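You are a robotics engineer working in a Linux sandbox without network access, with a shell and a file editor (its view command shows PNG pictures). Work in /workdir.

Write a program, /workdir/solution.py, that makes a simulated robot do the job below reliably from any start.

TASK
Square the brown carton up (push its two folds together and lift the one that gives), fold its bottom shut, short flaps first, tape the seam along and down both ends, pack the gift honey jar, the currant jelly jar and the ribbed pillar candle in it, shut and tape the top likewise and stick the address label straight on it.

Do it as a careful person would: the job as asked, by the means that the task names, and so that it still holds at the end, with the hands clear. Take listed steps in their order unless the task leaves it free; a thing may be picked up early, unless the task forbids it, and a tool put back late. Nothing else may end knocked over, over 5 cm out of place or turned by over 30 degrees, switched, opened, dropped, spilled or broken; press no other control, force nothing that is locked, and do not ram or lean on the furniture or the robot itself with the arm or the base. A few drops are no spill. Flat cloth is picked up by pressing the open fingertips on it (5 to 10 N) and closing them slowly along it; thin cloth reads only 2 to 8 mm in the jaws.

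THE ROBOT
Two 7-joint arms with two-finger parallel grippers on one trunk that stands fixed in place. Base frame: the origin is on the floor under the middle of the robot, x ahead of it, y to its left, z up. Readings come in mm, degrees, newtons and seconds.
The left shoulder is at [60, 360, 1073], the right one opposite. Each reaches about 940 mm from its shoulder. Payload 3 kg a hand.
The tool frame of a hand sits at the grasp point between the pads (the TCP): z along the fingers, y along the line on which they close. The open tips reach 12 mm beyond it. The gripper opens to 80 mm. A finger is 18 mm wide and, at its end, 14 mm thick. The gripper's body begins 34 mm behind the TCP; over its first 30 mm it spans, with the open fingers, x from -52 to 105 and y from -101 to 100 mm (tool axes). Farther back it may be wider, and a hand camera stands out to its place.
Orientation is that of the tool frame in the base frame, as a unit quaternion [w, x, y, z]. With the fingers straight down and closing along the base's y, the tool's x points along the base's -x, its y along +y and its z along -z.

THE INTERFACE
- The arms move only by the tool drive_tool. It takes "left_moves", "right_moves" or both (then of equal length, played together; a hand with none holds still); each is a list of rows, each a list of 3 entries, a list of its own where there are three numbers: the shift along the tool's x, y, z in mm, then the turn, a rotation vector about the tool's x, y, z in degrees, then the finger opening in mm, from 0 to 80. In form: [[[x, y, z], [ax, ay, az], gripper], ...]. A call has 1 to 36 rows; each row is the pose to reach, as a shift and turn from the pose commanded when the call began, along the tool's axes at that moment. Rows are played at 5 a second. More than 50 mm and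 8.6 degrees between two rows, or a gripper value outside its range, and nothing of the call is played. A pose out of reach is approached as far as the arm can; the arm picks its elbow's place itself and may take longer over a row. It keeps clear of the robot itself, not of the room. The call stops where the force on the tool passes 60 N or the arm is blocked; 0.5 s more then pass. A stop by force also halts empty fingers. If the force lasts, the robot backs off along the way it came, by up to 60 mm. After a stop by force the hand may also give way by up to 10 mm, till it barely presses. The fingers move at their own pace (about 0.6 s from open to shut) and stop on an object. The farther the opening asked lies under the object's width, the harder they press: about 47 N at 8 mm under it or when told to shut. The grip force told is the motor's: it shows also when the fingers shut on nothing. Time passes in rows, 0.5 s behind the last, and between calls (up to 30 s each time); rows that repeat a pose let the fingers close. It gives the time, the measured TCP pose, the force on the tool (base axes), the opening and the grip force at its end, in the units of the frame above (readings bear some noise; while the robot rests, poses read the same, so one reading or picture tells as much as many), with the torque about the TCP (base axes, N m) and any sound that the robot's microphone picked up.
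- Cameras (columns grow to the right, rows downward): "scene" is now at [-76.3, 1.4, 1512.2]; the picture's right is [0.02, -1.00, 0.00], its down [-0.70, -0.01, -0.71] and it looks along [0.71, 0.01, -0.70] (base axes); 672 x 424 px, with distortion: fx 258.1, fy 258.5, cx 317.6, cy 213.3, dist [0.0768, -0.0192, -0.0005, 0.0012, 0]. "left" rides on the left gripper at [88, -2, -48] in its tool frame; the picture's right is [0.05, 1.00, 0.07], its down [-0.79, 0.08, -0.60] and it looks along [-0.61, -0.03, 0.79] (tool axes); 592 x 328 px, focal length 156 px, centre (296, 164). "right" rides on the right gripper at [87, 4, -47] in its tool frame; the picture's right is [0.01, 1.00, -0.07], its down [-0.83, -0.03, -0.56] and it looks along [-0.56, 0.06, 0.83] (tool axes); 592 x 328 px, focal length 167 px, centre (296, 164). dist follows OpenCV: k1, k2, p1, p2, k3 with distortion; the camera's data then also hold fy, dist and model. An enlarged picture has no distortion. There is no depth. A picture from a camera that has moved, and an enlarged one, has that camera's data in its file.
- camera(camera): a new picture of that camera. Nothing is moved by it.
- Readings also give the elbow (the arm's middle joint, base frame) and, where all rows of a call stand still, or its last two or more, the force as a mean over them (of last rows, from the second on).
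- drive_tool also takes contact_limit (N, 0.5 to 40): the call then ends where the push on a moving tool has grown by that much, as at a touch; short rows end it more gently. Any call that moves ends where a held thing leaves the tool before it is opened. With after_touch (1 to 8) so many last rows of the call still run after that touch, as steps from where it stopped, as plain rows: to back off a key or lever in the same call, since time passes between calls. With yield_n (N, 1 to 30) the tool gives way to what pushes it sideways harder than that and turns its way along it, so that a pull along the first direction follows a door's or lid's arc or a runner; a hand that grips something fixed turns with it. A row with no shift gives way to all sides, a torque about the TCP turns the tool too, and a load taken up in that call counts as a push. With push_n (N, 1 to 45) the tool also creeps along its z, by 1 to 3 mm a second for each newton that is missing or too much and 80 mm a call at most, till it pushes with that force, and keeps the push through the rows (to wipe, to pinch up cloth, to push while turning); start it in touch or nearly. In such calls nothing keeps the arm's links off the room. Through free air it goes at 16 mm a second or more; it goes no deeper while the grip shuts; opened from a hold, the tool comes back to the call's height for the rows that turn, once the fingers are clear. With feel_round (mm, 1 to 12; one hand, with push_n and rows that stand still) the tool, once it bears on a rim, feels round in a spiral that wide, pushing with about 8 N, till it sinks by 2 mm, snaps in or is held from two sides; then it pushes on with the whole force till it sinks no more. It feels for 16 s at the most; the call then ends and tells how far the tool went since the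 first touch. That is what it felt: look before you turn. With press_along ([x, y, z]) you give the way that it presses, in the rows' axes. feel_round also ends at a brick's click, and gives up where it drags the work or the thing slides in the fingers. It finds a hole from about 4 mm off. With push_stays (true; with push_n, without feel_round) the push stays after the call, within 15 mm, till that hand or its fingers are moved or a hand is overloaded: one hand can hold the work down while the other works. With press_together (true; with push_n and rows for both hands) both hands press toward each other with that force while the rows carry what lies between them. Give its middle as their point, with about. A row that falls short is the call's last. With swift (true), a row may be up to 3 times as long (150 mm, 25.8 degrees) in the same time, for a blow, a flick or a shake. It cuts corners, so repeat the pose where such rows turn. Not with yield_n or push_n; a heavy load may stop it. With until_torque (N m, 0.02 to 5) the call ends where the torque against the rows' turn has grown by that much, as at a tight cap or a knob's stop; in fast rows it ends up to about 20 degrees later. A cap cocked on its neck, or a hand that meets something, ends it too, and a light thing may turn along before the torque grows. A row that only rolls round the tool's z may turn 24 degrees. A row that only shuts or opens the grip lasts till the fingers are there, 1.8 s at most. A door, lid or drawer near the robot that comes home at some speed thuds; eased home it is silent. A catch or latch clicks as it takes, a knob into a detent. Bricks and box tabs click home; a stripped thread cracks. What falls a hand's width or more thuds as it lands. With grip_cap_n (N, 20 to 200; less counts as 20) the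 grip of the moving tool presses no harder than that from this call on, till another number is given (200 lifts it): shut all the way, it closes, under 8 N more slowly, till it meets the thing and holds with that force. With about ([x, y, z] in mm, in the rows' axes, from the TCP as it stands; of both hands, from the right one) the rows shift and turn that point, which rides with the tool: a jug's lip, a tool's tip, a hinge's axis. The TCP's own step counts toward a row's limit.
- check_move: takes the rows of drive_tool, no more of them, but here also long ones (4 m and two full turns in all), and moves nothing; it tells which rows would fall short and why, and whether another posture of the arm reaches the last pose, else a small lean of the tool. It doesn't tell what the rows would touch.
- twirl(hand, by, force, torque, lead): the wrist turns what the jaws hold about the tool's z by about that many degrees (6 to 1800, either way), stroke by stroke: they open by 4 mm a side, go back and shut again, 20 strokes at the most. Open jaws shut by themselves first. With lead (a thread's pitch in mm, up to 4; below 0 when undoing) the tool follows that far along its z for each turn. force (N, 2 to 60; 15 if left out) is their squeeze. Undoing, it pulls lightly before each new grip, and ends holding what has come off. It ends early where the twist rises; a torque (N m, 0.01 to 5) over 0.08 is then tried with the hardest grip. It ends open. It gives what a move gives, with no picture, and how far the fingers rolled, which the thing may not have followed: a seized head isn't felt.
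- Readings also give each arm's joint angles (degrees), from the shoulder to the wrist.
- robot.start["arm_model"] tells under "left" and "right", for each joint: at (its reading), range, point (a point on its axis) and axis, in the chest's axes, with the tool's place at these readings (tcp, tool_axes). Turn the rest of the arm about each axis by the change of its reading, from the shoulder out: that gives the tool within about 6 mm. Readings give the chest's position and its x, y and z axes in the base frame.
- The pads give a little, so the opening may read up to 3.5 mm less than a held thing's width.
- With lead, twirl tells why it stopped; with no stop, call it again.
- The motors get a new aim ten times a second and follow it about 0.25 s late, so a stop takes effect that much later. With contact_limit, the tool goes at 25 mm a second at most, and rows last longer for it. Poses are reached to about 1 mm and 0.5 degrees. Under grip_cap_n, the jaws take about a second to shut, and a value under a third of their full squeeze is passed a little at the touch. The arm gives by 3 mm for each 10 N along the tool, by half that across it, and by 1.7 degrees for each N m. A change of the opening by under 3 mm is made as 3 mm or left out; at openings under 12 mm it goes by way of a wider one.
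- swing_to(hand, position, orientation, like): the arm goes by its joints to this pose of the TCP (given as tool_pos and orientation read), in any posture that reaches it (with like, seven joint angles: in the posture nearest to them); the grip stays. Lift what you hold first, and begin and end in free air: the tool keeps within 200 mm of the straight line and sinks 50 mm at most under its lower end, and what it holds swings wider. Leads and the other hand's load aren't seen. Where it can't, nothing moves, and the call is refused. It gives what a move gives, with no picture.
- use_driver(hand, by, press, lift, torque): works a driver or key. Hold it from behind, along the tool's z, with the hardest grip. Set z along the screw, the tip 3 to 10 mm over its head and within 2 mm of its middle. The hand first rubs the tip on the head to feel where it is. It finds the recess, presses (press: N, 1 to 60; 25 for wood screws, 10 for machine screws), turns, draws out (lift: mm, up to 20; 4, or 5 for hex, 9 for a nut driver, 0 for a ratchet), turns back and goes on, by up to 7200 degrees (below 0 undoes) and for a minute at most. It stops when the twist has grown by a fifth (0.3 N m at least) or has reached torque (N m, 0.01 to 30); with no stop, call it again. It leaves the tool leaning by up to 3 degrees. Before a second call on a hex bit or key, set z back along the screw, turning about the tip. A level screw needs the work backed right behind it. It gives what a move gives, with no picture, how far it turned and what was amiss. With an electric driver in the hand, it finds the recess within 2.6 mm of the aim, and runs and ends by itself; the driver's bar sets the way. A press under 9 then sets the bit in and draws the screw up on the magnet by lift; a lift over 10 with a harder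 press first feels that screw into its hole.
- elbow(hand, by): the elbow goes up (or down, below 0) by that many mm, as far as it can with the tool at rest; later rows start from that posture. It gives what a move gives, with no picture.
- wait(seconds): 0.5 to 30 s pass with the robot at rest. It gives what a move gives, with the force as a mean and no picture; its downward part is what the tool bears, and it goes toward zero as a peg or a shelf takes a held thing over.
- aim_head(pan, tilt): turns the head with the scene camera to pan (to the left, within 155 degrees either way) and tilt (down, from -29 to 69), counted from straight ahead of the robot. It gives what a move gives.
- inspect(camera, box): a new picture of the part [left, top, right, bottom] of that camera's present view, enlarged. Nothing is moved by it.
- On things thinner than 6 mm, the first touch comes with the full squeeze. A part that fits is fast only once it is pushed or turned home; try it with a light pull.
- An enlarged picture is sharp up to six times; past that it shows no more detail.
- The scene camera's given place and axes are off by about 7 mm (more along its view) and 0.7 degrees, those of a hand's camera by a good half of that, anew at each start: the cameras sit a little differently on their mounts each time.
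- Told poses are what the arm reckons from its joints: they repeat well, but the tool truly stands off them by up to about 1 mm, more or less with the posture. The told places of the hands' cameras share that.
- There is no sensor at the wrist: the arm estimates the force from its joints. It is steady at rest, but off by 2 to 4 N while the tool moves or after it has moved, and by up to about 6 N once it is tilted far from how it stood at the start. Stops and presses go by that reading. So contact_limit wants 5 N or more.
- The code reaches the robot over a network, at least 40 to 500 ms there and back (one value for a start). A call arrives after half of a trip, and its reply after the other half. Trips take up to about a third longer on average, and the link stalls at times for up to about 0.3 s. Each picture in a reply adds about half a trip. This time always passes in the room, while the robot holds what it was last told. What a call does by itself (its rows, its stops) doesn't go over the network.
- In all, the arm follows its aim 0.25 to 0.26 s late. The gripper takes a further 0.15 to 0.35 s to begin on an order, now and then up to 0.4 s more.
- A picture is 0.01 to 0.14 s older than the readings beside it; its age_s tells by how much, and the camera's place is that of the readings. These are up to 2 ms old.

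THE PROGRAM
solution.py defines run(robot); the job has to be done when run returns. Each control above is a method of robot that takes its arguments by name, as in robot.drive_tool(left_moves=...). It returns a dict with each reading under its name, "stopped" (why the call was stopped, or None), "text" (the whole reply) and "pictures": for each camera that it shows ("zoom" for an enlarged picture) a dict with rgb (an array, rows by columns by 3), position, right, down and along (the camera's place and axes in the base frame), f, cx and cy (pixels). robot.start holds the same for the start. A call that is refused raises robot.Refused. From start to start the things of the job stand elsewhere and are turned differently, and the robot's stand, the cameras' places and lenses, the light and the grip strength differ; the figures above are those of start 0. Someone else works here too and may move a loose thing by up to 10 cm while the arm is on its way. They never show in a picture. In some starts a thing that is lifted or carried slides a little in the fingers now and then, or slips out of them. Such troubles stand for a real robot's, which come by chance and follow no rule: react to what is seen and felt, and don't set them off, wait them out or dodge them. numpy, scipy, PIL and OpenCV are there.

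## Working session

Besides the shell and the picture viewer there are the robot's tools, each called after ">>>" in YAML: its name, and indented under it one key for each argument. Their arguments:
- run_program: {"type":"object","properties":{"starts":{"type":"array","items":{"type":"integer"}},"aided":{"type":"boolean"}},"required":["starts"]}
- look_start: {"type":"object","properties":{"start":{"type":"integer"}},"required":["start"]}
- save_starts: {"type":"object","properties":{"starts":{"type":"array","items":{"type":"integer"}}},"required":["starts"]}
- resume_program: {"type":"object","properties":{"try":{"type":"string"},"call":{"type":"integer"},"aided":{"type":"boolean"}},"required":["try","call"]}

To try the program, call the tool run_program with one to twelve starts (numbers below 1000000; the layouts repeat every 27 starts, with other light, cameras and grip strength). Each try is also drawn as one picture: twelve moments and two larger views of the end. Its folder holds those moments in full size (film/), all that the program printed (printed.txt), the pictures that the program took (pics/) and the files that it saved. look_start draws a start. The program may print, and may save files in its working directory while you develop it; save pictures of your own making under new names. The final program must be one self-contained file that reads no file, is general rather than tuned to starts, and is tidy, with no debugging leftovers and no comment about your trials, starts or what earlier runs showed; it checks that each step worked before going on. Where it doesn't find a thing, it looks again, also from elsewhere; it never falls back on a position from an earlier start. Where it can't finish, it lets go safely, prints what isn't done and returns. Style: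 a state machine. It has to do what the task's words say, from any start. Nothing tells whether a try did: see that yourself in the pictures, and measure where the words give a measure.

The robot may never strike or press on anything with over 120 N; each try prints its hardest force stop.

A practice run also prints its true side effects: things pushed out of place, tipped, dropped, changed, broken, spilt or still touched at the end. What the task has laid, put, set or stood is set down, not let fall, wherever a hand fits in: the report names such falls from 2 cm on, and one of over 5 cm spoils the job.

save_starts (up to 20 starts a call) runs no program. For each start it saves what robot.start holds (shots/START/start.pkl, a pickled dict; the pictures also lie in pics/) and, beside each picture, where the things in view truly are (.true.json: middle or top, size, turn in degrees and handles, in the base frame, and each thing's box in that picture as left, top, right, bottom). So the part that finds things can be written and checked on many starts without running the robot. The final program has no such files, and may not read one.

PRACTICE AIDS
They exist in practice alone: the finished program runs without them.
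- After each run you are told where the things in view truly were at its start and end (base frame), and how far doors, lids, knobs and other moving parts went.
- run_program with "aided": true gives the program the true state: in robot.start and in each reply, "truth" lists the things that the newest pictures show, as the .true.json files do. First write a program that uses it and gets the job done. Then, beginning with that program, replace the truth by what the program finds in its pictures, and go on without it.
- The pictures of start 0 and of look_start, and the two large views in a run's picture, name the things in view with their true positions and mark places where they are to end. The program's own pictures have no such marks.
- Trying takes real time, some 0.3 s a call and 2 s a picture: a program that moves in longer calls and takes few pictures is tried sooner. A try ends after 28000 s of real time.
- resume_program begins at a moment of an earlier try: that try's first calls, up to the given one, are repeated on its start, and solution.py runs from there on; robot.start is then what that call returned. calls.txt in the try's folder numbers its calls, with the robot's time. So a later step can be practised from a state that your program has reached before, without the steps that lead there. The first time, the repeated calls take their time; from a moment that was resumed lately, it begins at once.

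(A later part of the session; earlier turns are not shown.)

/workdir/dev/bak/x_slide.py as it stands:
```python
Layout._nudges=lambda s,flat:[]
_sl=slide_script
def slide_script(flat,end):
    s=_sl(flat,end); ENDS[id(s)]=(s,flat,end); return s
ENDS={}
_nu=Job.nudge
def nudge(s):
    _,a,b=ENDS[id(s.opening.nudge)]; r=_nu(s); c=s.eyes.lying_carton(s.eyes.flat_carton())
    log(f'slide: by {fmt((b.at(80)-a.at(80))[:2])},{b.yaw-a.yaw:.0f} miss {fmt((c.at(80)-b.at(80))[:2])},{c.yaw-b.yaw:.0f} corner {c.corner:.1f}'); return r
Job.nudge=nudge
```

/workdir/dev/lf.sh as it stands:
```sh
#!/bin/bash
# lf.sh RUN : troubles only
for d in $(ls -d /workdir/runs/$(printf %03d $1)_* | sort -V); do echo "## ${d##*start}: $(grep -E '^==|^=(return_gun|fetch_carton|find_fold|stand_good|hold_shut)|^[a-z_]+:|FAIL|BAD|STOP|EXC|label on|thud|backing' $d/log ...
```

>>> run_program:
  starts: [22,49,76,222,229,230]
  aided: true

```text
start 22: the program ran to its end; ended at 279 s after 137 calls; force stops 0; side effects: none; picture: runs/133_start22/film.png
truly, at the start (base frame, mm): brown carton middle [626.0, -334.0, 740.0], turned -107.0 degrees; gift honey jar middle [644.0, -137.0, 773.0], turned -84.0 degrees; brown carton inside top [586.0, -322.0, 822.0], turned -107.0 degrees; currant jelly jar middle [698.0, 76.0, 773.0], turned 51.0 degrees; ribbed pillar candle middle [610.0, 29.0, 768.0], turned 146.0 degrees; address label middle [808.0, -72.0, 814.0], turned -93.0 degrees; brown carton back bottom flap middle [496.0, -462.0, 750.0], turned to 0.0 degrees (shut 90.0, open 0.0); brown carton right bottom flap middle [491.0, -492.0, 743.0], turned to -0.0 degrees (shut 90.0, open 0.0); brown carton back wall middle [581.0, -487.0, 750.0], turned to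 178.0 degrees (shut 90.0, open 0.0); brown carton front bottom flap middle [541.0, -309.0, 740.0], turned to 0.0 degrees (shut 90.0, open 0.0); brown carton left bottom flap middle [554.0, -281.0, 747.0], turned to 0.0 degrees (shut 90.0, open 0.0); brown carton left wall middle [635.0, -305.0, 747.0], turned to 2.0 degrees (shut 90.0, open 0.0); brown carton back top flap middle [666.0, -513.0, 750.0], turned to 0.0 degrees (shut 90.0, open 0.0); brown carton front top flap middle [712.0, -359.0, 740.0], turned to 0.0 degrees (shut 90.0, open 0.0); brown carton left top flap middle [716.0, -329.0, 747.0], turned to 0.0 degrees (shut 90.0, open 0.0); red tape gun middle [703.0, -690.0, 767.0], turned -31.0 degrees
truly, at the end (base frame, mm): brown carton middle [647.0, -337.0, 740.0], turned -63.0 degrees; gift honey jar middle [585.0, 193.0, 773.0], turned -83.0 degrees; currant jelly jar middle [698.0, 76.0, 773.0], turned 51.0 degrees; ribbed pillar candle middle [602.0, 107.0, 768.0], turned 146.0 degrees; address label middle [808.0, -72.0, 814.0], turned -93.0 degrees; brown carton back bottom flap middle [574.0, -389.0, 903.0], turned to 0.0 degrees (shut 90.0, open 0.0)
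truly, parts that move: brown carton back bottom flap turns from 90 (shut) to 0 (open) degrees: 0 at the start, 0 to 0 on the way, 0 at the end; brown carton right bottom flap turns from 90 (shut) to 0 (open) degrees: -0 at the start, -0 to -0 on the way, -0 at the end; brown carton back wall turns from 90 (shut) to 0 (open) degrees: 178 at the start, 45 to 178 on the way, 94.7 at the end; brown carton front bottom flap turns from 90 (shut) to 0 (open) degrees: 0 at the start, 0 to 0.1 on the way, 0.1 at the end; brown carton left bottom flap turns from 90 (shut) to 0 (open) degrees: 0 at the start, 0 to 0 on the way, 0 at the end; brown carton left wall turns from 90 (shut) to 0 (open) degrees: 2 at the start, 2 to 135 on the way, 85.3 at the end; brown carton back top flap turns from 90 (shut) to 0 (open) degrees: 0 at the start, 0 to 0 on the way, 0 at the end; brown carton front top flap turns from 90 (shut) to 0 (open) degrees: 0 at the start, 0 to 0.1 on the way, 0.1 at the end

start 49: the program ran to its end; ended at 60 s after 30 calls; force stops 0; side effects: none; picture: runs/133_start49/film.png
truly, at the start (base frame, mm): brown carton middle [626.0, -334.0, 740.0], turned -107.0 degrees; gift honey jar middle [644.0, -137.0, 773.0], turned -84.0 degrees; brown carton inside top [586.0, -322.0, 822.0], turned -107.0 degrees; currant jelly jar middle [698.0, 76.0, 773.0], turned 51.0 degrees; ribbed pillar candle middle [610.0, 29.0, 768.0], turned 146.0 degrees; address label middle [808.0, -72.0, 814.0], turned -93.0 degrees; brown carton back bottom flap middle [496.0, -462.0, 750.0], turned to 0.0 degrees (shut 90.0, open 0.0); brown carton back wall middle [581.0, -487.0, 750.0], turned to 178.0 degrees (shut 90.0, open 0.0); brown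 carton back top flap middle [666.0, -513.0, 750.0], turned to 0.0 degrees (shut 90.0, open 0.0); brown carton front bottom flap middle [541.0, -309.0, 740.0], turned to 0.0 degrees (shut 90.0, open 0.0); parcel string ball middle [829.0, 190.0, 768.0], turned -129.0 degrees; brown carton left bottom flap middle [554.0, -281.0, 747.0], turned to 0.0 degrees (shut 90.0, open 0.0); brown carton left wall middle [635.0, -305.0, 747.0], turned to 2.0 degrees (shut 90.0, open 0.0); brown carton front top flap middle [712.0, -359.0, 740.0], turned to 0.0 degrees (shut 90.0, open 0.0); brown carton left top flap middle [716.0, -329.0, 747.0], turned to 0.0 degrees (shut 90.0, open 0.0); label feeder middle [834.0, -73.0, 776.0], turned -93.0 degrees
truly, at the end (base frame, mm): brown carton middle [626.0, -334.0, 740.0], turned -107.0 degrees; gift honey jar middle [644.0, -137.0, 773.0], turned -84.0 degrees; brown carton inside top [586.0, -322.0, 822.0], turned -107.0 degrees; currant jelly jar middle [698.0, 76.0, 773.0], turned 51.0 degrees; ribbed pillar candle middle [610.0, 29.0, 768.0], turned 146.0 degrees; address label middle [808.0, -72.0, 814.0], turned -93.0 degrees
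truly, parts that move: brown carton back bottom flap turns from 90 (shut) to 0 (open) degrees: 0 at the start, 0 to 0 on the way, 0 at the end; brown carton back wall turns from 90 (shut) to 0 (open) degrees: 178 at the start, 178 to 178 on the way, 178 at the end; brown carton back top flap turns from 90 (shut) to 0 (open) degrees: 0 at the start, 0 to 0 on the way, 0 at the end; brown carton front bottom flap turns from 90 (shut) to 0 (open) degrees: 0 at the start, 0 to 0 on the way, 0 at the end; brown carton left bottom flap turns from 90 (shut) to 0 (open) degrees: 0 at the start, 0 to 0 on the way, 0 at the end; brown carton left wall turns from 90 (shut) to 0 (open) degrees: 2 at the start, 2 to 2 on the way, 2 at the end; brown carton front top flap turns from 90 (shut) to 0 (open) degrees: 0 at the start, 0 to 0 on the way, 0 at the end; brown carton left top flap turns from 90 (shut) to 0 (open) degrees: 0 at the start, 0 to 0 on the way, 0 at the end

start 76: the program ran to its end; ended at 260 s after 161 calls; force stops 0; side effects: none; picture: runs/133_start76/film.png
truly, at the start (base frame, mm): brown carton middle [626.0, -334.0, 740.0], turned -107.0 degrees; gift honey jar middle [643.0, -137.0, 773.0], turned -84.0 degrees; brown carton inside top [586.0, -322.0, 822.0], turned -107.0 degrees; currant jelly jar middle [698.0, 76.0, 773.0], turned 51.0 degrees; ribbed pillar candle middle [610.0, 29.0, 768.0], turned 146.0 degrees; address label middle [808.0, -72.0, 814.0], turned -93.0 degrees; brown carton left bottom flap middle [554.0, -281.0, 747.0], turned to 0.0 degrees (shut 90.0, open 0.0); brown carton front bottom flap middle [541.0, -309.0, 740.0], turned to 0.0 degrees (shut 90.0, open 0.0); parcel string ball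 middle [829.0, 190.0, 768.0], turned -129.0 degrees; brown carton back bottom flap middle [496.0, -462.0, 750.0], turned to 0.0 degrees (shut 90.0, open 0.0); brown carton left wall middle [635.0, -305.0, 747.0], turned to 2.0 degrees (shut 90.0, open 0.0); brown carton back wall middle [581.0, -487.0, 750.0], turned to 178.0 degrees (shut 90.0, open 0.0); label feeder middle [834.0, -73.0, 776.0], turned -93.0 degrees; brown carton left top flap middle [716.0, -329.0, 747.0], turned to 0.0 degrees (shut 90.0, open 0.0); brown carton front top flap middle [711.0, -359.0, 740.0], turned to 0.0 degrees (shut 90.0, open 0.0); brown carton back top flap middle [666.0, -513.0, 750.0], turned to 0.0 degrees (shut 90.0, open 0.0)
truly, at the end (base frame, mm): brown carton middle [616.0, -288.0, 740.0], turned -67.0 degrees; gift honey jar middle [584.0, 202.0, 773.0], turned -83.0 degrees; currant jelly jar middle [698.0, 76.0, 773.0], turned 51.0 degrees; ribbed pillar candle middle [613.0, 118.0, 768.0], turned 146.0 degrees; address label middle [808.0, -72.0, 814.0], turned -93.0 degrees; brown carton back bottom flap middle [543.0, -344.0, 902.0], turned to 0.0 degrees (shut 90.0, open 0.0)
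truly, parts that move: brown carton left bottom flap turns from 90 (shut) to 0 (open) degrees: 0 at the start, 0 to 0 on the way, -0 at the end; brown carton front bottom flap turns from 90 (shut) to 0 (open) degrees: 0 at the start, 0 to 0.1 on the way, 0.1 at the end; brown carton back bottom flap turns from 90 (shut) to 0 (open) degrees: 0 at the start, 0 to 0 on the way, 0 at the end; brown carton left wall turns from 90 (shut) to 0 (open) degrees: 2 at the start, 2 to 135 on the way, 81.7 at the end; brown carton back wall turns from 90 (shut) to 0 (open) degrees: 178 at the start, 45 to 178 on the way, 98.3 at the end; brown carton left top flap turns from 90 (shut) to 0 (open) degrees: 0 at the start, 0 to 0.3 on the way, 0.3 at the end; brown carton front top flap turns from 90 (shut) to 0 (open) degrees: 0 at the start, 0 to 4.2 on the way, 1.2 at the end; brown carton back top flap turns from 90 (shut) to 0 (open) degrees: 0 at the start, 0 to 0 on the way, -0 at the end

start 222: the program ran to its end; ended at 342 s after 162 calls; force stops 0; side effects: none; picture: runs/133_start222/film.png
truly, at the start (base frame, mm): brown carton middle [717.0, -391.0, 748.0], turned -71.0 degrees; gift honey jar middle [776.0, 47.0, 782.0], turned 165.0 degrees; brown carton inside top [677.0, -405.0, 830.0], turned -71.0 degrees; currant jelly jar middle [683.0, 3.0, 782.0], turned 177.0 degrees; ribbed pillar candle middle [695.0, -139.0, 777.0], turned 160.0 degrees; address label middle [871.0, -102.0, 822.0], turned -94.0 degrees; brown carton left bottom flap middle [626.0, -390.0, 755.0], turned to 0.0 degrees (shut 90.0, open 0.0); brown carton front bottom flap middle [633.0, -420.0, 748.0], turned to 0.0 degrees (shut 90.0, open 0.0);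 parcel string ball middle [876.0, 200.0, 777.0], turned -80.0 degrees; brown carton back bottom flap middle [685.0, -571.0, 758.0], turned to 0.0 degrees (shut 90.0, open 0.0); brown carton left wall middle [707.0, -363.0, 755.0], turned to 2.0 degrees (shut 90.0, open 0.0)
truly, at the end (base frame, mm): brown carton middle [657.0, -293.0, 748.0], turned -64.0 degrees; gift honey jar middle [776.0, 47.0, 782.0], turned 165.0 degrees; brown carton inside top [619.0, -312.0, 830.0], turned -64.0 degrees; currant jelly jar middle [657.0, 84.0, 782.0], turned 177.0 degrees; ribbed pillar candle middle [654.0, 168.0, 777.0], turned 159.0 degrees; address label middle [871.0, -102.0, 822.0], turned -94.0 degrees; brown carton back bottom flap middle [584.0, -347.0, 911.0], turned to 0.0 degrees (shut 90.0, open 0.0)
truly, parts that move: brown carton left bottom flap turns from 90 (shut) to 0 (open) degrees: 0 at the start, 0 to 0 on the way, 0 at the end; brown carton front bottom flap turns from 90 (shut) to 0 (open) degrees: 0 at the start, 0 to 0.1 on the way, 0.1 at the end; brown carton back bottom flap turns from 90 (shut) to 0 (open) degrees: 0 at the start, 0 to 0 on the way, 0 at the end; brown carton left wall turns from 90 (shut) to 0 (open) degrees: 2 at the start, 2 to 135 on the way, 84.4 at the end; brown carton left top flap turns from 90 (shut) to 0 (open) degrees: 0 at the start, 0 to 0 on the way, 0 at the end; brown carton front top flap turns from 90 (shut) to 0 (open) degrees: 0 at the start, 0 to 0.8 on the way, 0.8 at the end; brown carton back wall turns from 90 (shut) to 0 (open) degrees: 178 at the start, 45 to 178 on the way, 95.6 at the end; brown carton back top flap turns from 90 (shut) to 0 (open) degrees: 0 at the start, 0 to 0 on the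 way, 0 at the end

start 229: the program ran to its end; ended at 789 s after 429 calls; force stops 0; side effects: none; picture: runs/133_start229/film.png
truly, at the start (base frame, mm): brown carton middle [724.0, -316.0, 740.0], turned -97.0 degrees; gift honey jar middle [698.0, 105.0, 773.0], turned 61.0 degrees; brown carton inside top [683.0, -311.0, 821.0], turned -97.0 degrees; currant jelly jar middle [591.0, 45.0, 773.0], turned -144.0 degrees; ribbed pillar candle middle [569.0, -91.0, 768.0], turned -152.0 degrees; address label middle [782.0, -66.0, 813.0], turned -80.0 degrees; brown carton front bottom flap middle [636.0, -305.0, 740.0], turned to 0.0 degrees (shut 90.0, open 0.0); brown carton left bottom flap middle [644.0, -276.0, 746.0], turned to 0.0 degrees (shut 90.0, open 0.0); brown carton back bottom flap middle [616.0, -464.0, 749.0], turned to 0.0 degrees (shut 90.0, open 0.0); brown carton left wall middle [728.0, -286.0, 746.0], turned to 2.0 degrees (shut 90.0, open 0.0); brown carton back wall middle [704.0, -475.0, 749.0], turned to 178.0 degrees (shut 90.0, open 0.0); label feeder middle [808.0, -62.0, 775.0], turned -80.0 degrees; parcel string ball middle [845.0, 239.0, 768.0], turned -94.0 degrees; brown carton left top flap middle [812.0, -297.0, 746.0], turned to 0.0 degrees (shut 90.0, open 0.0); brown carton front top flap middle [812.0, -327.0, 740.0], turned to 0.0 degrees (shut 90.0, open 0.0)
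truly, at the end (base frame, mm): brown carton middle [692.0, -270.0, 740.0], turned -71.0 degrees; gift honey jar middle [698.0, 105.0, 773.0], turned 61.0 degrees; brown carton inside top [652.0, -283.0, 821.0], turned -71.0 degrees; currant jelly jar middle [623.0, 155.0, 773.0], turned -144.0 degrees; ribbed pillar candle middle [627.0, 251.0, 768.0], turned -151.0 degrees; address label middle [782.0, -66.0, 813.0], turned -80.0 degrees
truly, parts that move: brown carton front bottom flap turns from 90 (shut) to 0 (open) degrees: 0 at the start, 0 to 0 on the way, 0 at the end; brown carton left bottom flap turns from 90 (shut) to 0 (open) degrees: 0 at the start, 0 to 0 on the way, 0 at the end; brown carton back bottom flap turns from 90 (shut) to 0 (open) degrees: 0 at the start, 0 to 0 on the way, 0 at the end; brown carton left wall turns from 90 (shut) to 0 (open) degrees: 2 at the start, 2 to 2 on the way, 2 at the end; brown carton back wall turns from 90 (shut) to 0 (open) degrees: 178 at the start, 178 to 178 on the way, 178 at the end; brown carton left top flap turns from 90 (shut) to 0 (open) degrees: 0 at the start, -0.1 to 0.4 on the way, 0.3 at the end; brown carton front top flap turns from 90 (shut) to 0 (open) degrees: 0 at the start, 0 to 0 on the way, 0 at the end; brown carton back top flap turns from 90 (shut) to 0 (open) degrees: 0 at the start, 0 to 0 on the way, 0 at the end

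start 230: the program ran to its end; ended at 307 s after 157 calls; force stops 0; side effects: none; picture: runs/133_start230/film.png
truly, at the start (base frame, mm): brown carton middle [738.0, -308.0, 733.0], turned -87.0 degrees; gift honey jar middle [664.0, -61.0, 766.0], turned 17.0 degrees; brown carton inside top [696.0, -310.0, 815.0], turned -87.0 degrees; currant jelly jar middle [886.0, 61.0, 766.0], turned -82.0 degrees; ribbed pillar candle middle [720.0, 119.0, 761.0], turned 103.0 degrees; address label middle [851.0, -83.0, 807.0], turned -108.0 degrees; brown carton front bottom flap middle [650.0, -313.0, 733.0], turned to 0.0 degrees (shut 90.0, open 0.0); brown carton left bottom flap middle [652.0, -282.0, 740.0], turned to 0.0 degrees (shut 90.0, open 0.0); brown carton back bottom flap middle [659.0, -472.0, 743.0], turned to 0.0 degrees (shut 90.0, open 0.0); brown carton left wall middle [736.0, -277.0, 740.0], turned to 2.0 degrees (shut 90.0, open 0.0); brown carton back wall middle [748.0, -467.0, 743.0], turned to 178.0 degrees (shut 90.0, open 0.0); brown carton left top flap middle [821.0, -273.0, 740.0], turned to 0.0 degrees (shut 90.0, open 0.0); brown carton front top flap middle [827.0, -302.0, 733.0], turned to 0.0 degrees (shut 90.0, open 0.0); brown carton back top flap middle [836.0, -462.0, 743.0], turned to 0.0 degrees (shut 90.0, open 0.0); parcel string ball middle [821.0, 262.0, 761.0], turned -94.0 degrees
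truly, at the end (base frame, mm): brown carton middle [691.0, -279.0, 733.0], turned -63.0 degrees; gift honey jar middle [667.0, 186.0, 766.0], turned 17.0 degrees; brown carton inside top [653.0, -299.0, 815.0], turned -63.0 degrees; currant jelly jar middle [886.0, 61.0, 766.0], turned -82.0 degrees; ribbed pillar candle middle [720.0, 119.0, 761.0], turned 103.0 degrees; address label middle [851.0, -83.0, 807.0], turned -108.0 degrees
truly, parts that move: brown carton front bottom flap turns from 90 (shut) to 0 (open) degrees: 0 at the start, 0 to 0.3 on the way, 0.3 at the end; brown carton left bottom flap turns from 90 (shut) to 0 (open) degrees: 0 at the start, 0 to 0 on the way, -0 at the end; brown carton back bottom flap turns from 90 (shut) to 0 (open) degrees: 0 at the start, 0 to 0 on the way, 0 at the end; brown carton left wall turns from 90 (shut) to 0 (open) degrees: 2 at the start, 2 to 135 on the way, 83.1 at the end; brown carton back wall turns from 90 (shut) to 0 (open) degrees: 178 at the start, 45 to 178 on the way, 96.9 at the end; brown carton left top flap turns from 90 (shut) to 0 (open) degrees: 0 at the start, 0 to 0 on the way, -0 at the end; brown carton front top flap turns from 90 (shut) to 0 (open) degrees: 0 at the start, 0 to 1 on the way, 1 at the end; brown carton back top flap turns from 90 (shut) to 0 (open) degrees: 0 at the start, 0 to 0 on the way, 0 at the end
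```

```bash
cd /workdir/dev && mv x.py bak/x_slide.py; ./lf.sh 133
```

```text
## 22: slide: by 40,40,30 miss -0,-1,-2 corner 2.0 == stand_up @135 t=277 
## 49: feel_table: the arms cannot reach the work ['bot.both(bot.begin([{"down": rights([over.up('] @17 feel_table: the arms cannot reach the work ['bot.both(bot.begin([{"down": rights([over.up('] @21 feel_table: the arms cannot reach the work ['bot.both(bot.begin([{"down": rights([over.up('] @25 == end @28 t=58 
## 76: slide: by 40,40,30 miss -12,-19,-16 corner 2.1 slide: by 0,40,15 miss 1,-9,-7 corner 2.1 == stand_up @159 t=260 
## 222: slide: by -40,120,0 miss 6,-9,-1 corner 2.0 slide: by -40,0,0 miss 5,1,-1 corner 2.0 == stand_up @160 t=340 
## 229: slide: by -40,80,30 miss 2,-11,-17 corner 2.2 slide: by 0,0,15 miss 1,-2,-14 corner 2.1 slide: by 0,0,15 miss 2,-3,-14 corner 2.2 slide: by 0,0,15 miss 4,-2,-14 corner 2.1 slide: by 0,0,15 miss 1,-2,-14 corner 2.2 slide: by 0,0,15 miss 2,-1,-14 corner 2.1 slide: by 0,0,15 miss 1,-0,-15 corner 2.1 slide: by 0,0,15 miss 1,-1,-15 corner 2.2 slide: by 0,0,15 miss 4,-1,-14 corner 2.1 slide: by 0,0,15 miss 7,-3,-13 corner 2.1 slide: by 0,0,15 miss 2,-1,-14 corner 2.0 slide: by 0,0,15 miss 4,-2,-14 corner 2.0 slide: by 0,0,15 miss 4,-1,-14 corner 2.1 slide: by 0,0,15 miss 3,-2,-14 corner 2.1 survey: the work does not get on [] @418 survey: the work does not get on [] @421 survey: the work does not get on [] @424 == end @427 t=789 
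## 230: slide: by -40,80,15 miss 12,-31,-9 corner 2.1 slide: by 0,0,15 miss 2,-1,-10 corner 2.0 slide: by 0,0,15 miss -1,-0,-5 corner 2.1 == stand_up @155 t=306 
```

```bash
cd /workdir/dev; ls ../runs | tail -15; cat ../runs/133_start49/log.txt | head -40
```

```text
131_start24
131_start243
131_start244
131_start245
131_start246
131_start247
131_start25
131_start26
132_start22
133_start22
133_start222
133_start229
133_start230
133_start49
133_start76
=prepare@0
   cal scene 11 12 0.3,-0.1,0.0,-6.8,1.2,9.3
   cal left 2 2 0.1,-0.1,0.0,-4.2,-3.9,1.2
   cal right 2 2 0.1,-0.1,-0.0,-4.0,-4.7,1.2
=feel_table@16
   plan 0/1 margin -61
feel_table: the arms cannot reach the work ['bot.both(bot.begin([{"down": rights([over.up(']  @17
=feel_table@20
   plan 0/1 margin -61
feel_table: the arms cannot reach the work ['bot.both(bot.begin([{"down": rights([over.up(']  @21
=feel_table@24
   plan 0/1 margin -61
feel_table: the arms cannot reach the work ['bot.both(bot.begin([{"down": rights([over.up(']  @25
== end @28 t=58
    end  ('626,-334,740', -107.0, 0) ('586,-322,822', -107.0)
```

```bash
cd /workdir/dev; wc -l src/*; grep -n "^def \|^class \|    def " src/40_vision.py src/45_eyes.py src/58_room.py src/60_job.py; cat tfl.py
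```

```text
   117 src/10_base.py
    97 src/20_arm.py
   239 src/30_bot.py
    69 src/35_things.py
   353 src/40_vision.py
   275 src/45_eyes.py
   366 src/50_scripts.py
   185 src/55_tape.py
    51 src/57_label.py
   132 src/58_room.py
   846 src/60_job.py
  2730 total
src/40_vision.py:5:class View:
src/40_vision.py:8:    def __init__(self, picture, mount):
src/40_vision.py:16:    def logs(self):
src/40_vision.py:21:    def edges(self):
src/40_vision.py:23:        def slope(angle):
src/40_vision.py:31:    def pixel(self, points):
src/40_vision.py:35:    def shows(self, points):
src/40_vision.py:39:    def at_pixels(self, pixels):
src/40_vision.py:43:    def colour(self, points):
src/40_vision.py:46:    def onto(self, points, height):
src/40_vision.py:52:def grid(middle, half, step):
src/40_vision.py:58:def ring(angles):
src/40_vision.py:62:def contrast(a, b, faint=0.08):
src/40_vision.py:68:def hue(colour):
src/40_vision.py:74:def is_red(colour):
src/40_vision.py:78:def is_not_red(colour):
src/40_vision.py:82:def is_yellow(colour):
src/40_vision.py:86:def is_orange(colour):
src/40_vision.py:90:def is_pale(colour):
src/40_vision.py:94:def vividness(colour):
src/40_vision.py:102:def broad(mask, radius):
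src/40_vision.py:108:def patches(mask, points, least):
src/40_vision.py:115:def rectangle(points):
src/40_vision.py:121:def finger_pixels(view, pose, doubt):
src/40_vision.py:123:    def marks(side, spots):
src/40_vision.py:130:    def match(side, shifts):
src/40_vision.py:147:def gun_marks(corner):
src/40_vision.py:149:    def handle(front, heights):
src/40_vision.py:159:def edgewise_marks(corner):
src/40_vision.py:169:def match_gun(view, places, yaws, corners, least, marks_of=gun_marks, point=GUN_RED):
src/40_vision.py:171:    def shares(gun):
src/40_vision.py:188:def round_tops(view, places, radius, coloured, least):
src/40_vision.py:190:    def around(radius, down=0, every=1):
src/40_vision.py:211:def has_neck(view, top):
src/40_vision.py:218:def light_oblongs(view, points, level, step):
src/40_vision.py:227:def lightness_beside(view, label, wider):
src/40_vision.py:233:def shows_tape(view, box, spots):
src/40_vision.py:235:    def orange(across):
src/40_vision.py:243:def slabs(box, upper, lower):
src/40_vision.py:256:def lying_slabs(box):
src/40_vision.py:272:def edge_marks(parts):
src/40_vision.py:277:def hidden(points, eye, parts, balls):
src/40_vision.py:290:def fit_slabs(view, shape, guess, doubt, balls):
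src/40_vision.py:322:def support(view, marks, parts, balls, shifts):
src/40_vision.py:331:def good_outline(good, middle, axis, eye):
src/40_vision.py:345:def search_slabs(view, shape, guess, balls):
src/40_vision.py:347:    def tried(yaw):
src/45_eyes.py:11:class Eyes:
src/45_eyes.py:14:    def __init__(self, bot):
src/45_eyes.py:23:    def look(self, middle, half, camera=None, height=0.0):
src/45_eyes.py:37:    def seek(self, hand, finder, *arguments):
src/45_eyes.py:49:    def overview(self):
src/45_eyes.py:52:    def sight_fingers(self, camera, hand):
src/45_eyes.py:57:    def calibrate(self, camera, sightings):
src/45_eyes.py:59:        def misses(mount):
src/45_eyes.py:64:        def faults(mount, trust):
src/45_eyes.py:74:    def arm_balls(self):
src/45_eyes.py:77:    def flat_carton(self):
src/45_eyes.py:79:        def tried(yaw):
src/45_eyes.py:89:    def fitted(self, view, shape, guesses, doubt):
src/45_eyes.py:100:    def lying_carton(self, guess, doubt=(10, 10, 2, 0.1), other_corners=()):
src/45_eyes.py:101:        def box(figures):
src/45_eyes.py:109:    def upright_carton(self, guess, likely):
src/45_eyes.py:111:        def box(figures):
src/45_eyes.py:123:    def is_shut(self, box):
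src/45_eyes.py:130:    def seam_is_taped(self, box):
src/45_eyes.py:134:    def end_is_taped(self, box, end, camera):
src/45_eyes.py:138:    def table_edge(self, flat):
src/45_eyes.py:140:        def change(edge, height):
src/45_eyes.py:154:    def label(self):
src/45_eyes.py:164:    def label_near(self, rough, camera=None):
src/45_eyes.py:171:    def gun(self, edge):
src/45_eyes.py:179:    def gun_on_edge(self, edge):
src/45_eyes.py:187:    def gun_places(self, edge, height):
src/45_eyes.py:191:    def gun_near(self, gun, camera):
src/45_eyes.py:195:    def gun_in(self, view, places, least=0.15):
src/45_eyes.py:199:    def gun_close(self, view, rough):
src/45_eyes.py:203:    def string_ball(self, middle):
src/45_eyes.py:216:    def likenesses(self, view, good, middle, half, least):
src/45_eyes.py:218:        def tops(around, half, step, least):
src/45_eyes.py:223:    def good(self, good, middle, half):
src/45_eyes.py:231:    def good_near(self, good, middle, half, others, camera=None):
src/45_eyes.py:239:    def dropped_good(self, good, place, others):
src/45_eyes.py:241:        def tried(axis):
src/45_eyes.py:260:    def bare_places(self, view, edge, start, goods):
src/58_room.py:11:def stretch(hand, point):
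src/58_room.py:15:def outreach(hand, point, more=0):
src/58_room.py:21:def hand_balls(script):
src/58_room.py:30:def card_balls(*shapes):
src/58_room.py:34:def room(balls, posts):
src/58_room.py:41:def goods_posts(places):
src/58_room.py:46:class Opening:
src/58_room.py:53:class Layout:
src/58_room.py:56:    def __init__(self, edge, label, gun, ball):
src/58_room.py:66:    def inside(self, point):
src/58_room.py:69:    def _work_spot(self):
src/58_room.py:77:        def cost(shift):
src/58_room.py:87:    def _lying_places(self, flat):
src/58_room.py:95:    def openings(self, flat):
src/58_room.py:115:    def _nudges(self, flat):
src/58_room.py:122:    def _slides(self, flat):
src/58_room.py:130:    def _can_nudge(self, flat, wall, offset):
src/60_job.py:24:class Job:
src/60_job.py:27:    def __init__(self, robot):
src/60_job.py:37:    def run(self):
src/60_job.py:43:    def step(self, state):
src/60_job.py:56:    def done(self, part):
src/60_job.py:60:    def bottom_shut(self):
src/60_job.py:64:    def unpacked(self):
src/60_job.py:71:    def back_off(self, hands):
src/60_job.py:75:        def let_go(hand):
src/60_job.py:81:        def rise(hand):
src/60_job.py:84:        def goes_well(action, *arguments):
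src/60_job.py:101:    def holding(self, hand, *parts):
src/60_job.py:105:    def put_back(self):
src/60_job.py:118:    def set_down(self, hand, depth):
src/60_job.py:123:    def has_moved(self, was, now, leeway):
src/60_job.py:128:    def see(self, *likely):
src/60_job.py:133:    def due(self):
src/60_job.py:146:    def find_goods(self):
src/60_job.py:154:    def others(self, good):
src/60_job.py:157:    def neighbours(self, good):
src/60_job.py:160:    def has_room(self, good, script, slack=0):
src/60_job.py:167:    def carton_balls(self):
src/60_job.py:170:    def with_room(self, good, scripts, parts, slack=0):
src/60_job.py:173:    def carry(self, good, goal, scripts):
src/60_job.py:198:    def part_with(self, hand, good, place, leave):
src/60_job.py:210:    def draw(self, hand, script, name):
src/60_job.py:220:    def carton_room(self):
src/60_job.py:224:    def free_places(self, good, balls):
src/60_job.py:234:    def move_aside(self, good):
src/60_job.py:249:    def prepare(self):
src/60_job.py:261:    def feel_table(self):
src/60_job.py:273:    def survey(self):
src/60_job.py:291:    def clear_way(self):
src/60_job.py:295:    def find_good(self):
src/60_job.py:314:    def ways_to_stand(self, good, fallen, yaws=(0, 60, -60, 120, -120)):
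src/60_job.py:318:    def draw_good(self):
src/60_job.py:320:        def way_is_clear(place):
src/60_job.py:337:    def stand_good(self):
src/60_job.py:352:    def approach_flat(self, script):
src/60_job.py:359:    def nudge(self):
src/60_job.py:372:    def square(self):
src/60_job.py:389:    def find_fold(self):
src/60_job.py:399:    def stand_up(self):
src/60_job.py:416:    def find_tube(self):
src/60_job.py:430:    def find_carton(self):
src/60_job.py:438:    def on_spot(self):
src/60_job.py:442:    def fetch_carton(self):
src/60_job.py:460:    def spread(self):
src/60_job.py:486:    def fold_short(self):
src/60_job.py:515:    def crease_between_walls(self, script, first, holder):
src/60_job.py:531:    def fold_long(self):
src/60_job.py:554:    def hold_shut(self):
src/60_job.py:565:    def turn_over(self):
src/60_job.py:588:    def bend_back(self):
src/60_job.py:602:    def find_side_up(self):
src/60_job.py:604:        def standing(height):
src/60_job.py:619:    def find_gun(self):
src/60_job.py:634:    def beside_carton(self, scripts):
src/60_job.py:639:    def draw_by_roll(self, strokes, yaw, trail=0):
src/60_job.py:646:    def tip_gun(self):
src/60_job.py:655:    def draw_gun(self):
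src/60_job.py:664:    def return_gun(self):
src/60_job.py:690:    def fetch_gun(self):
src/60_job.py:711:    def tape(self):
src/60_job.py:738:    def check_tape(self):
src/60_job.py:754:    def ways_into(self, good, place, camera):
src/60_job.py:762:    def pack(self):
src/60_job.py:784:    def make_room(self):
src/60_job.py:803:    def take_label(self):
src/60_job.py:814:    def stick_label(self):
src/60_job.py:829:    def dab(self, dabs):
src/60_job.py:836:    def check_label(self):
src/60_job.py:845:def run(robot):
"""flat_carton regression on the overview that the label finder recorded"""
import rp,sys,json
from sv import *
from PIL import Image
def one(view,table):
    e=Eyes.__new__(Eyes); e.table=table; e.look=lambda *a,**k:view
    try: return e.flat_carton()
    except Trouble: return None
f='/workdir/runs/089_start31/pics/025_zoom'; P=json.load(open(f+'.json')); P['rgb']=np.array(Image.open(f+'.png'))[...,:3]
v=View(P,vec(0,-.2,.2,-9,-5.7,-2.1)); print(one(v,750),one(v,741),'true 705,-210,-73')
if len(sys.argv)>1:
  seen=set()
  for d in sorted(glob.glob('/workdir/runs/'+sys.argv[1]),reverse=True):
    n=d.split('start')[-1]; fl=sorted(glob.glob(d+'/see_002*_gun_*.pkl')); ly=sorted(glob.glob(d+'/see_002*_lying*.pkl'))
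    if n in seen or not fl or not ly: continue
    seen.add(n); r=rp.Rec(fl[0]); t=rp.Rec(ly[0])(); b=one(r.views[0],750)
    print(n,b and (int(norm((b.at(80)-t.at(80))[:2])),int(b.yaw-t.yaw)),end='; ')
```

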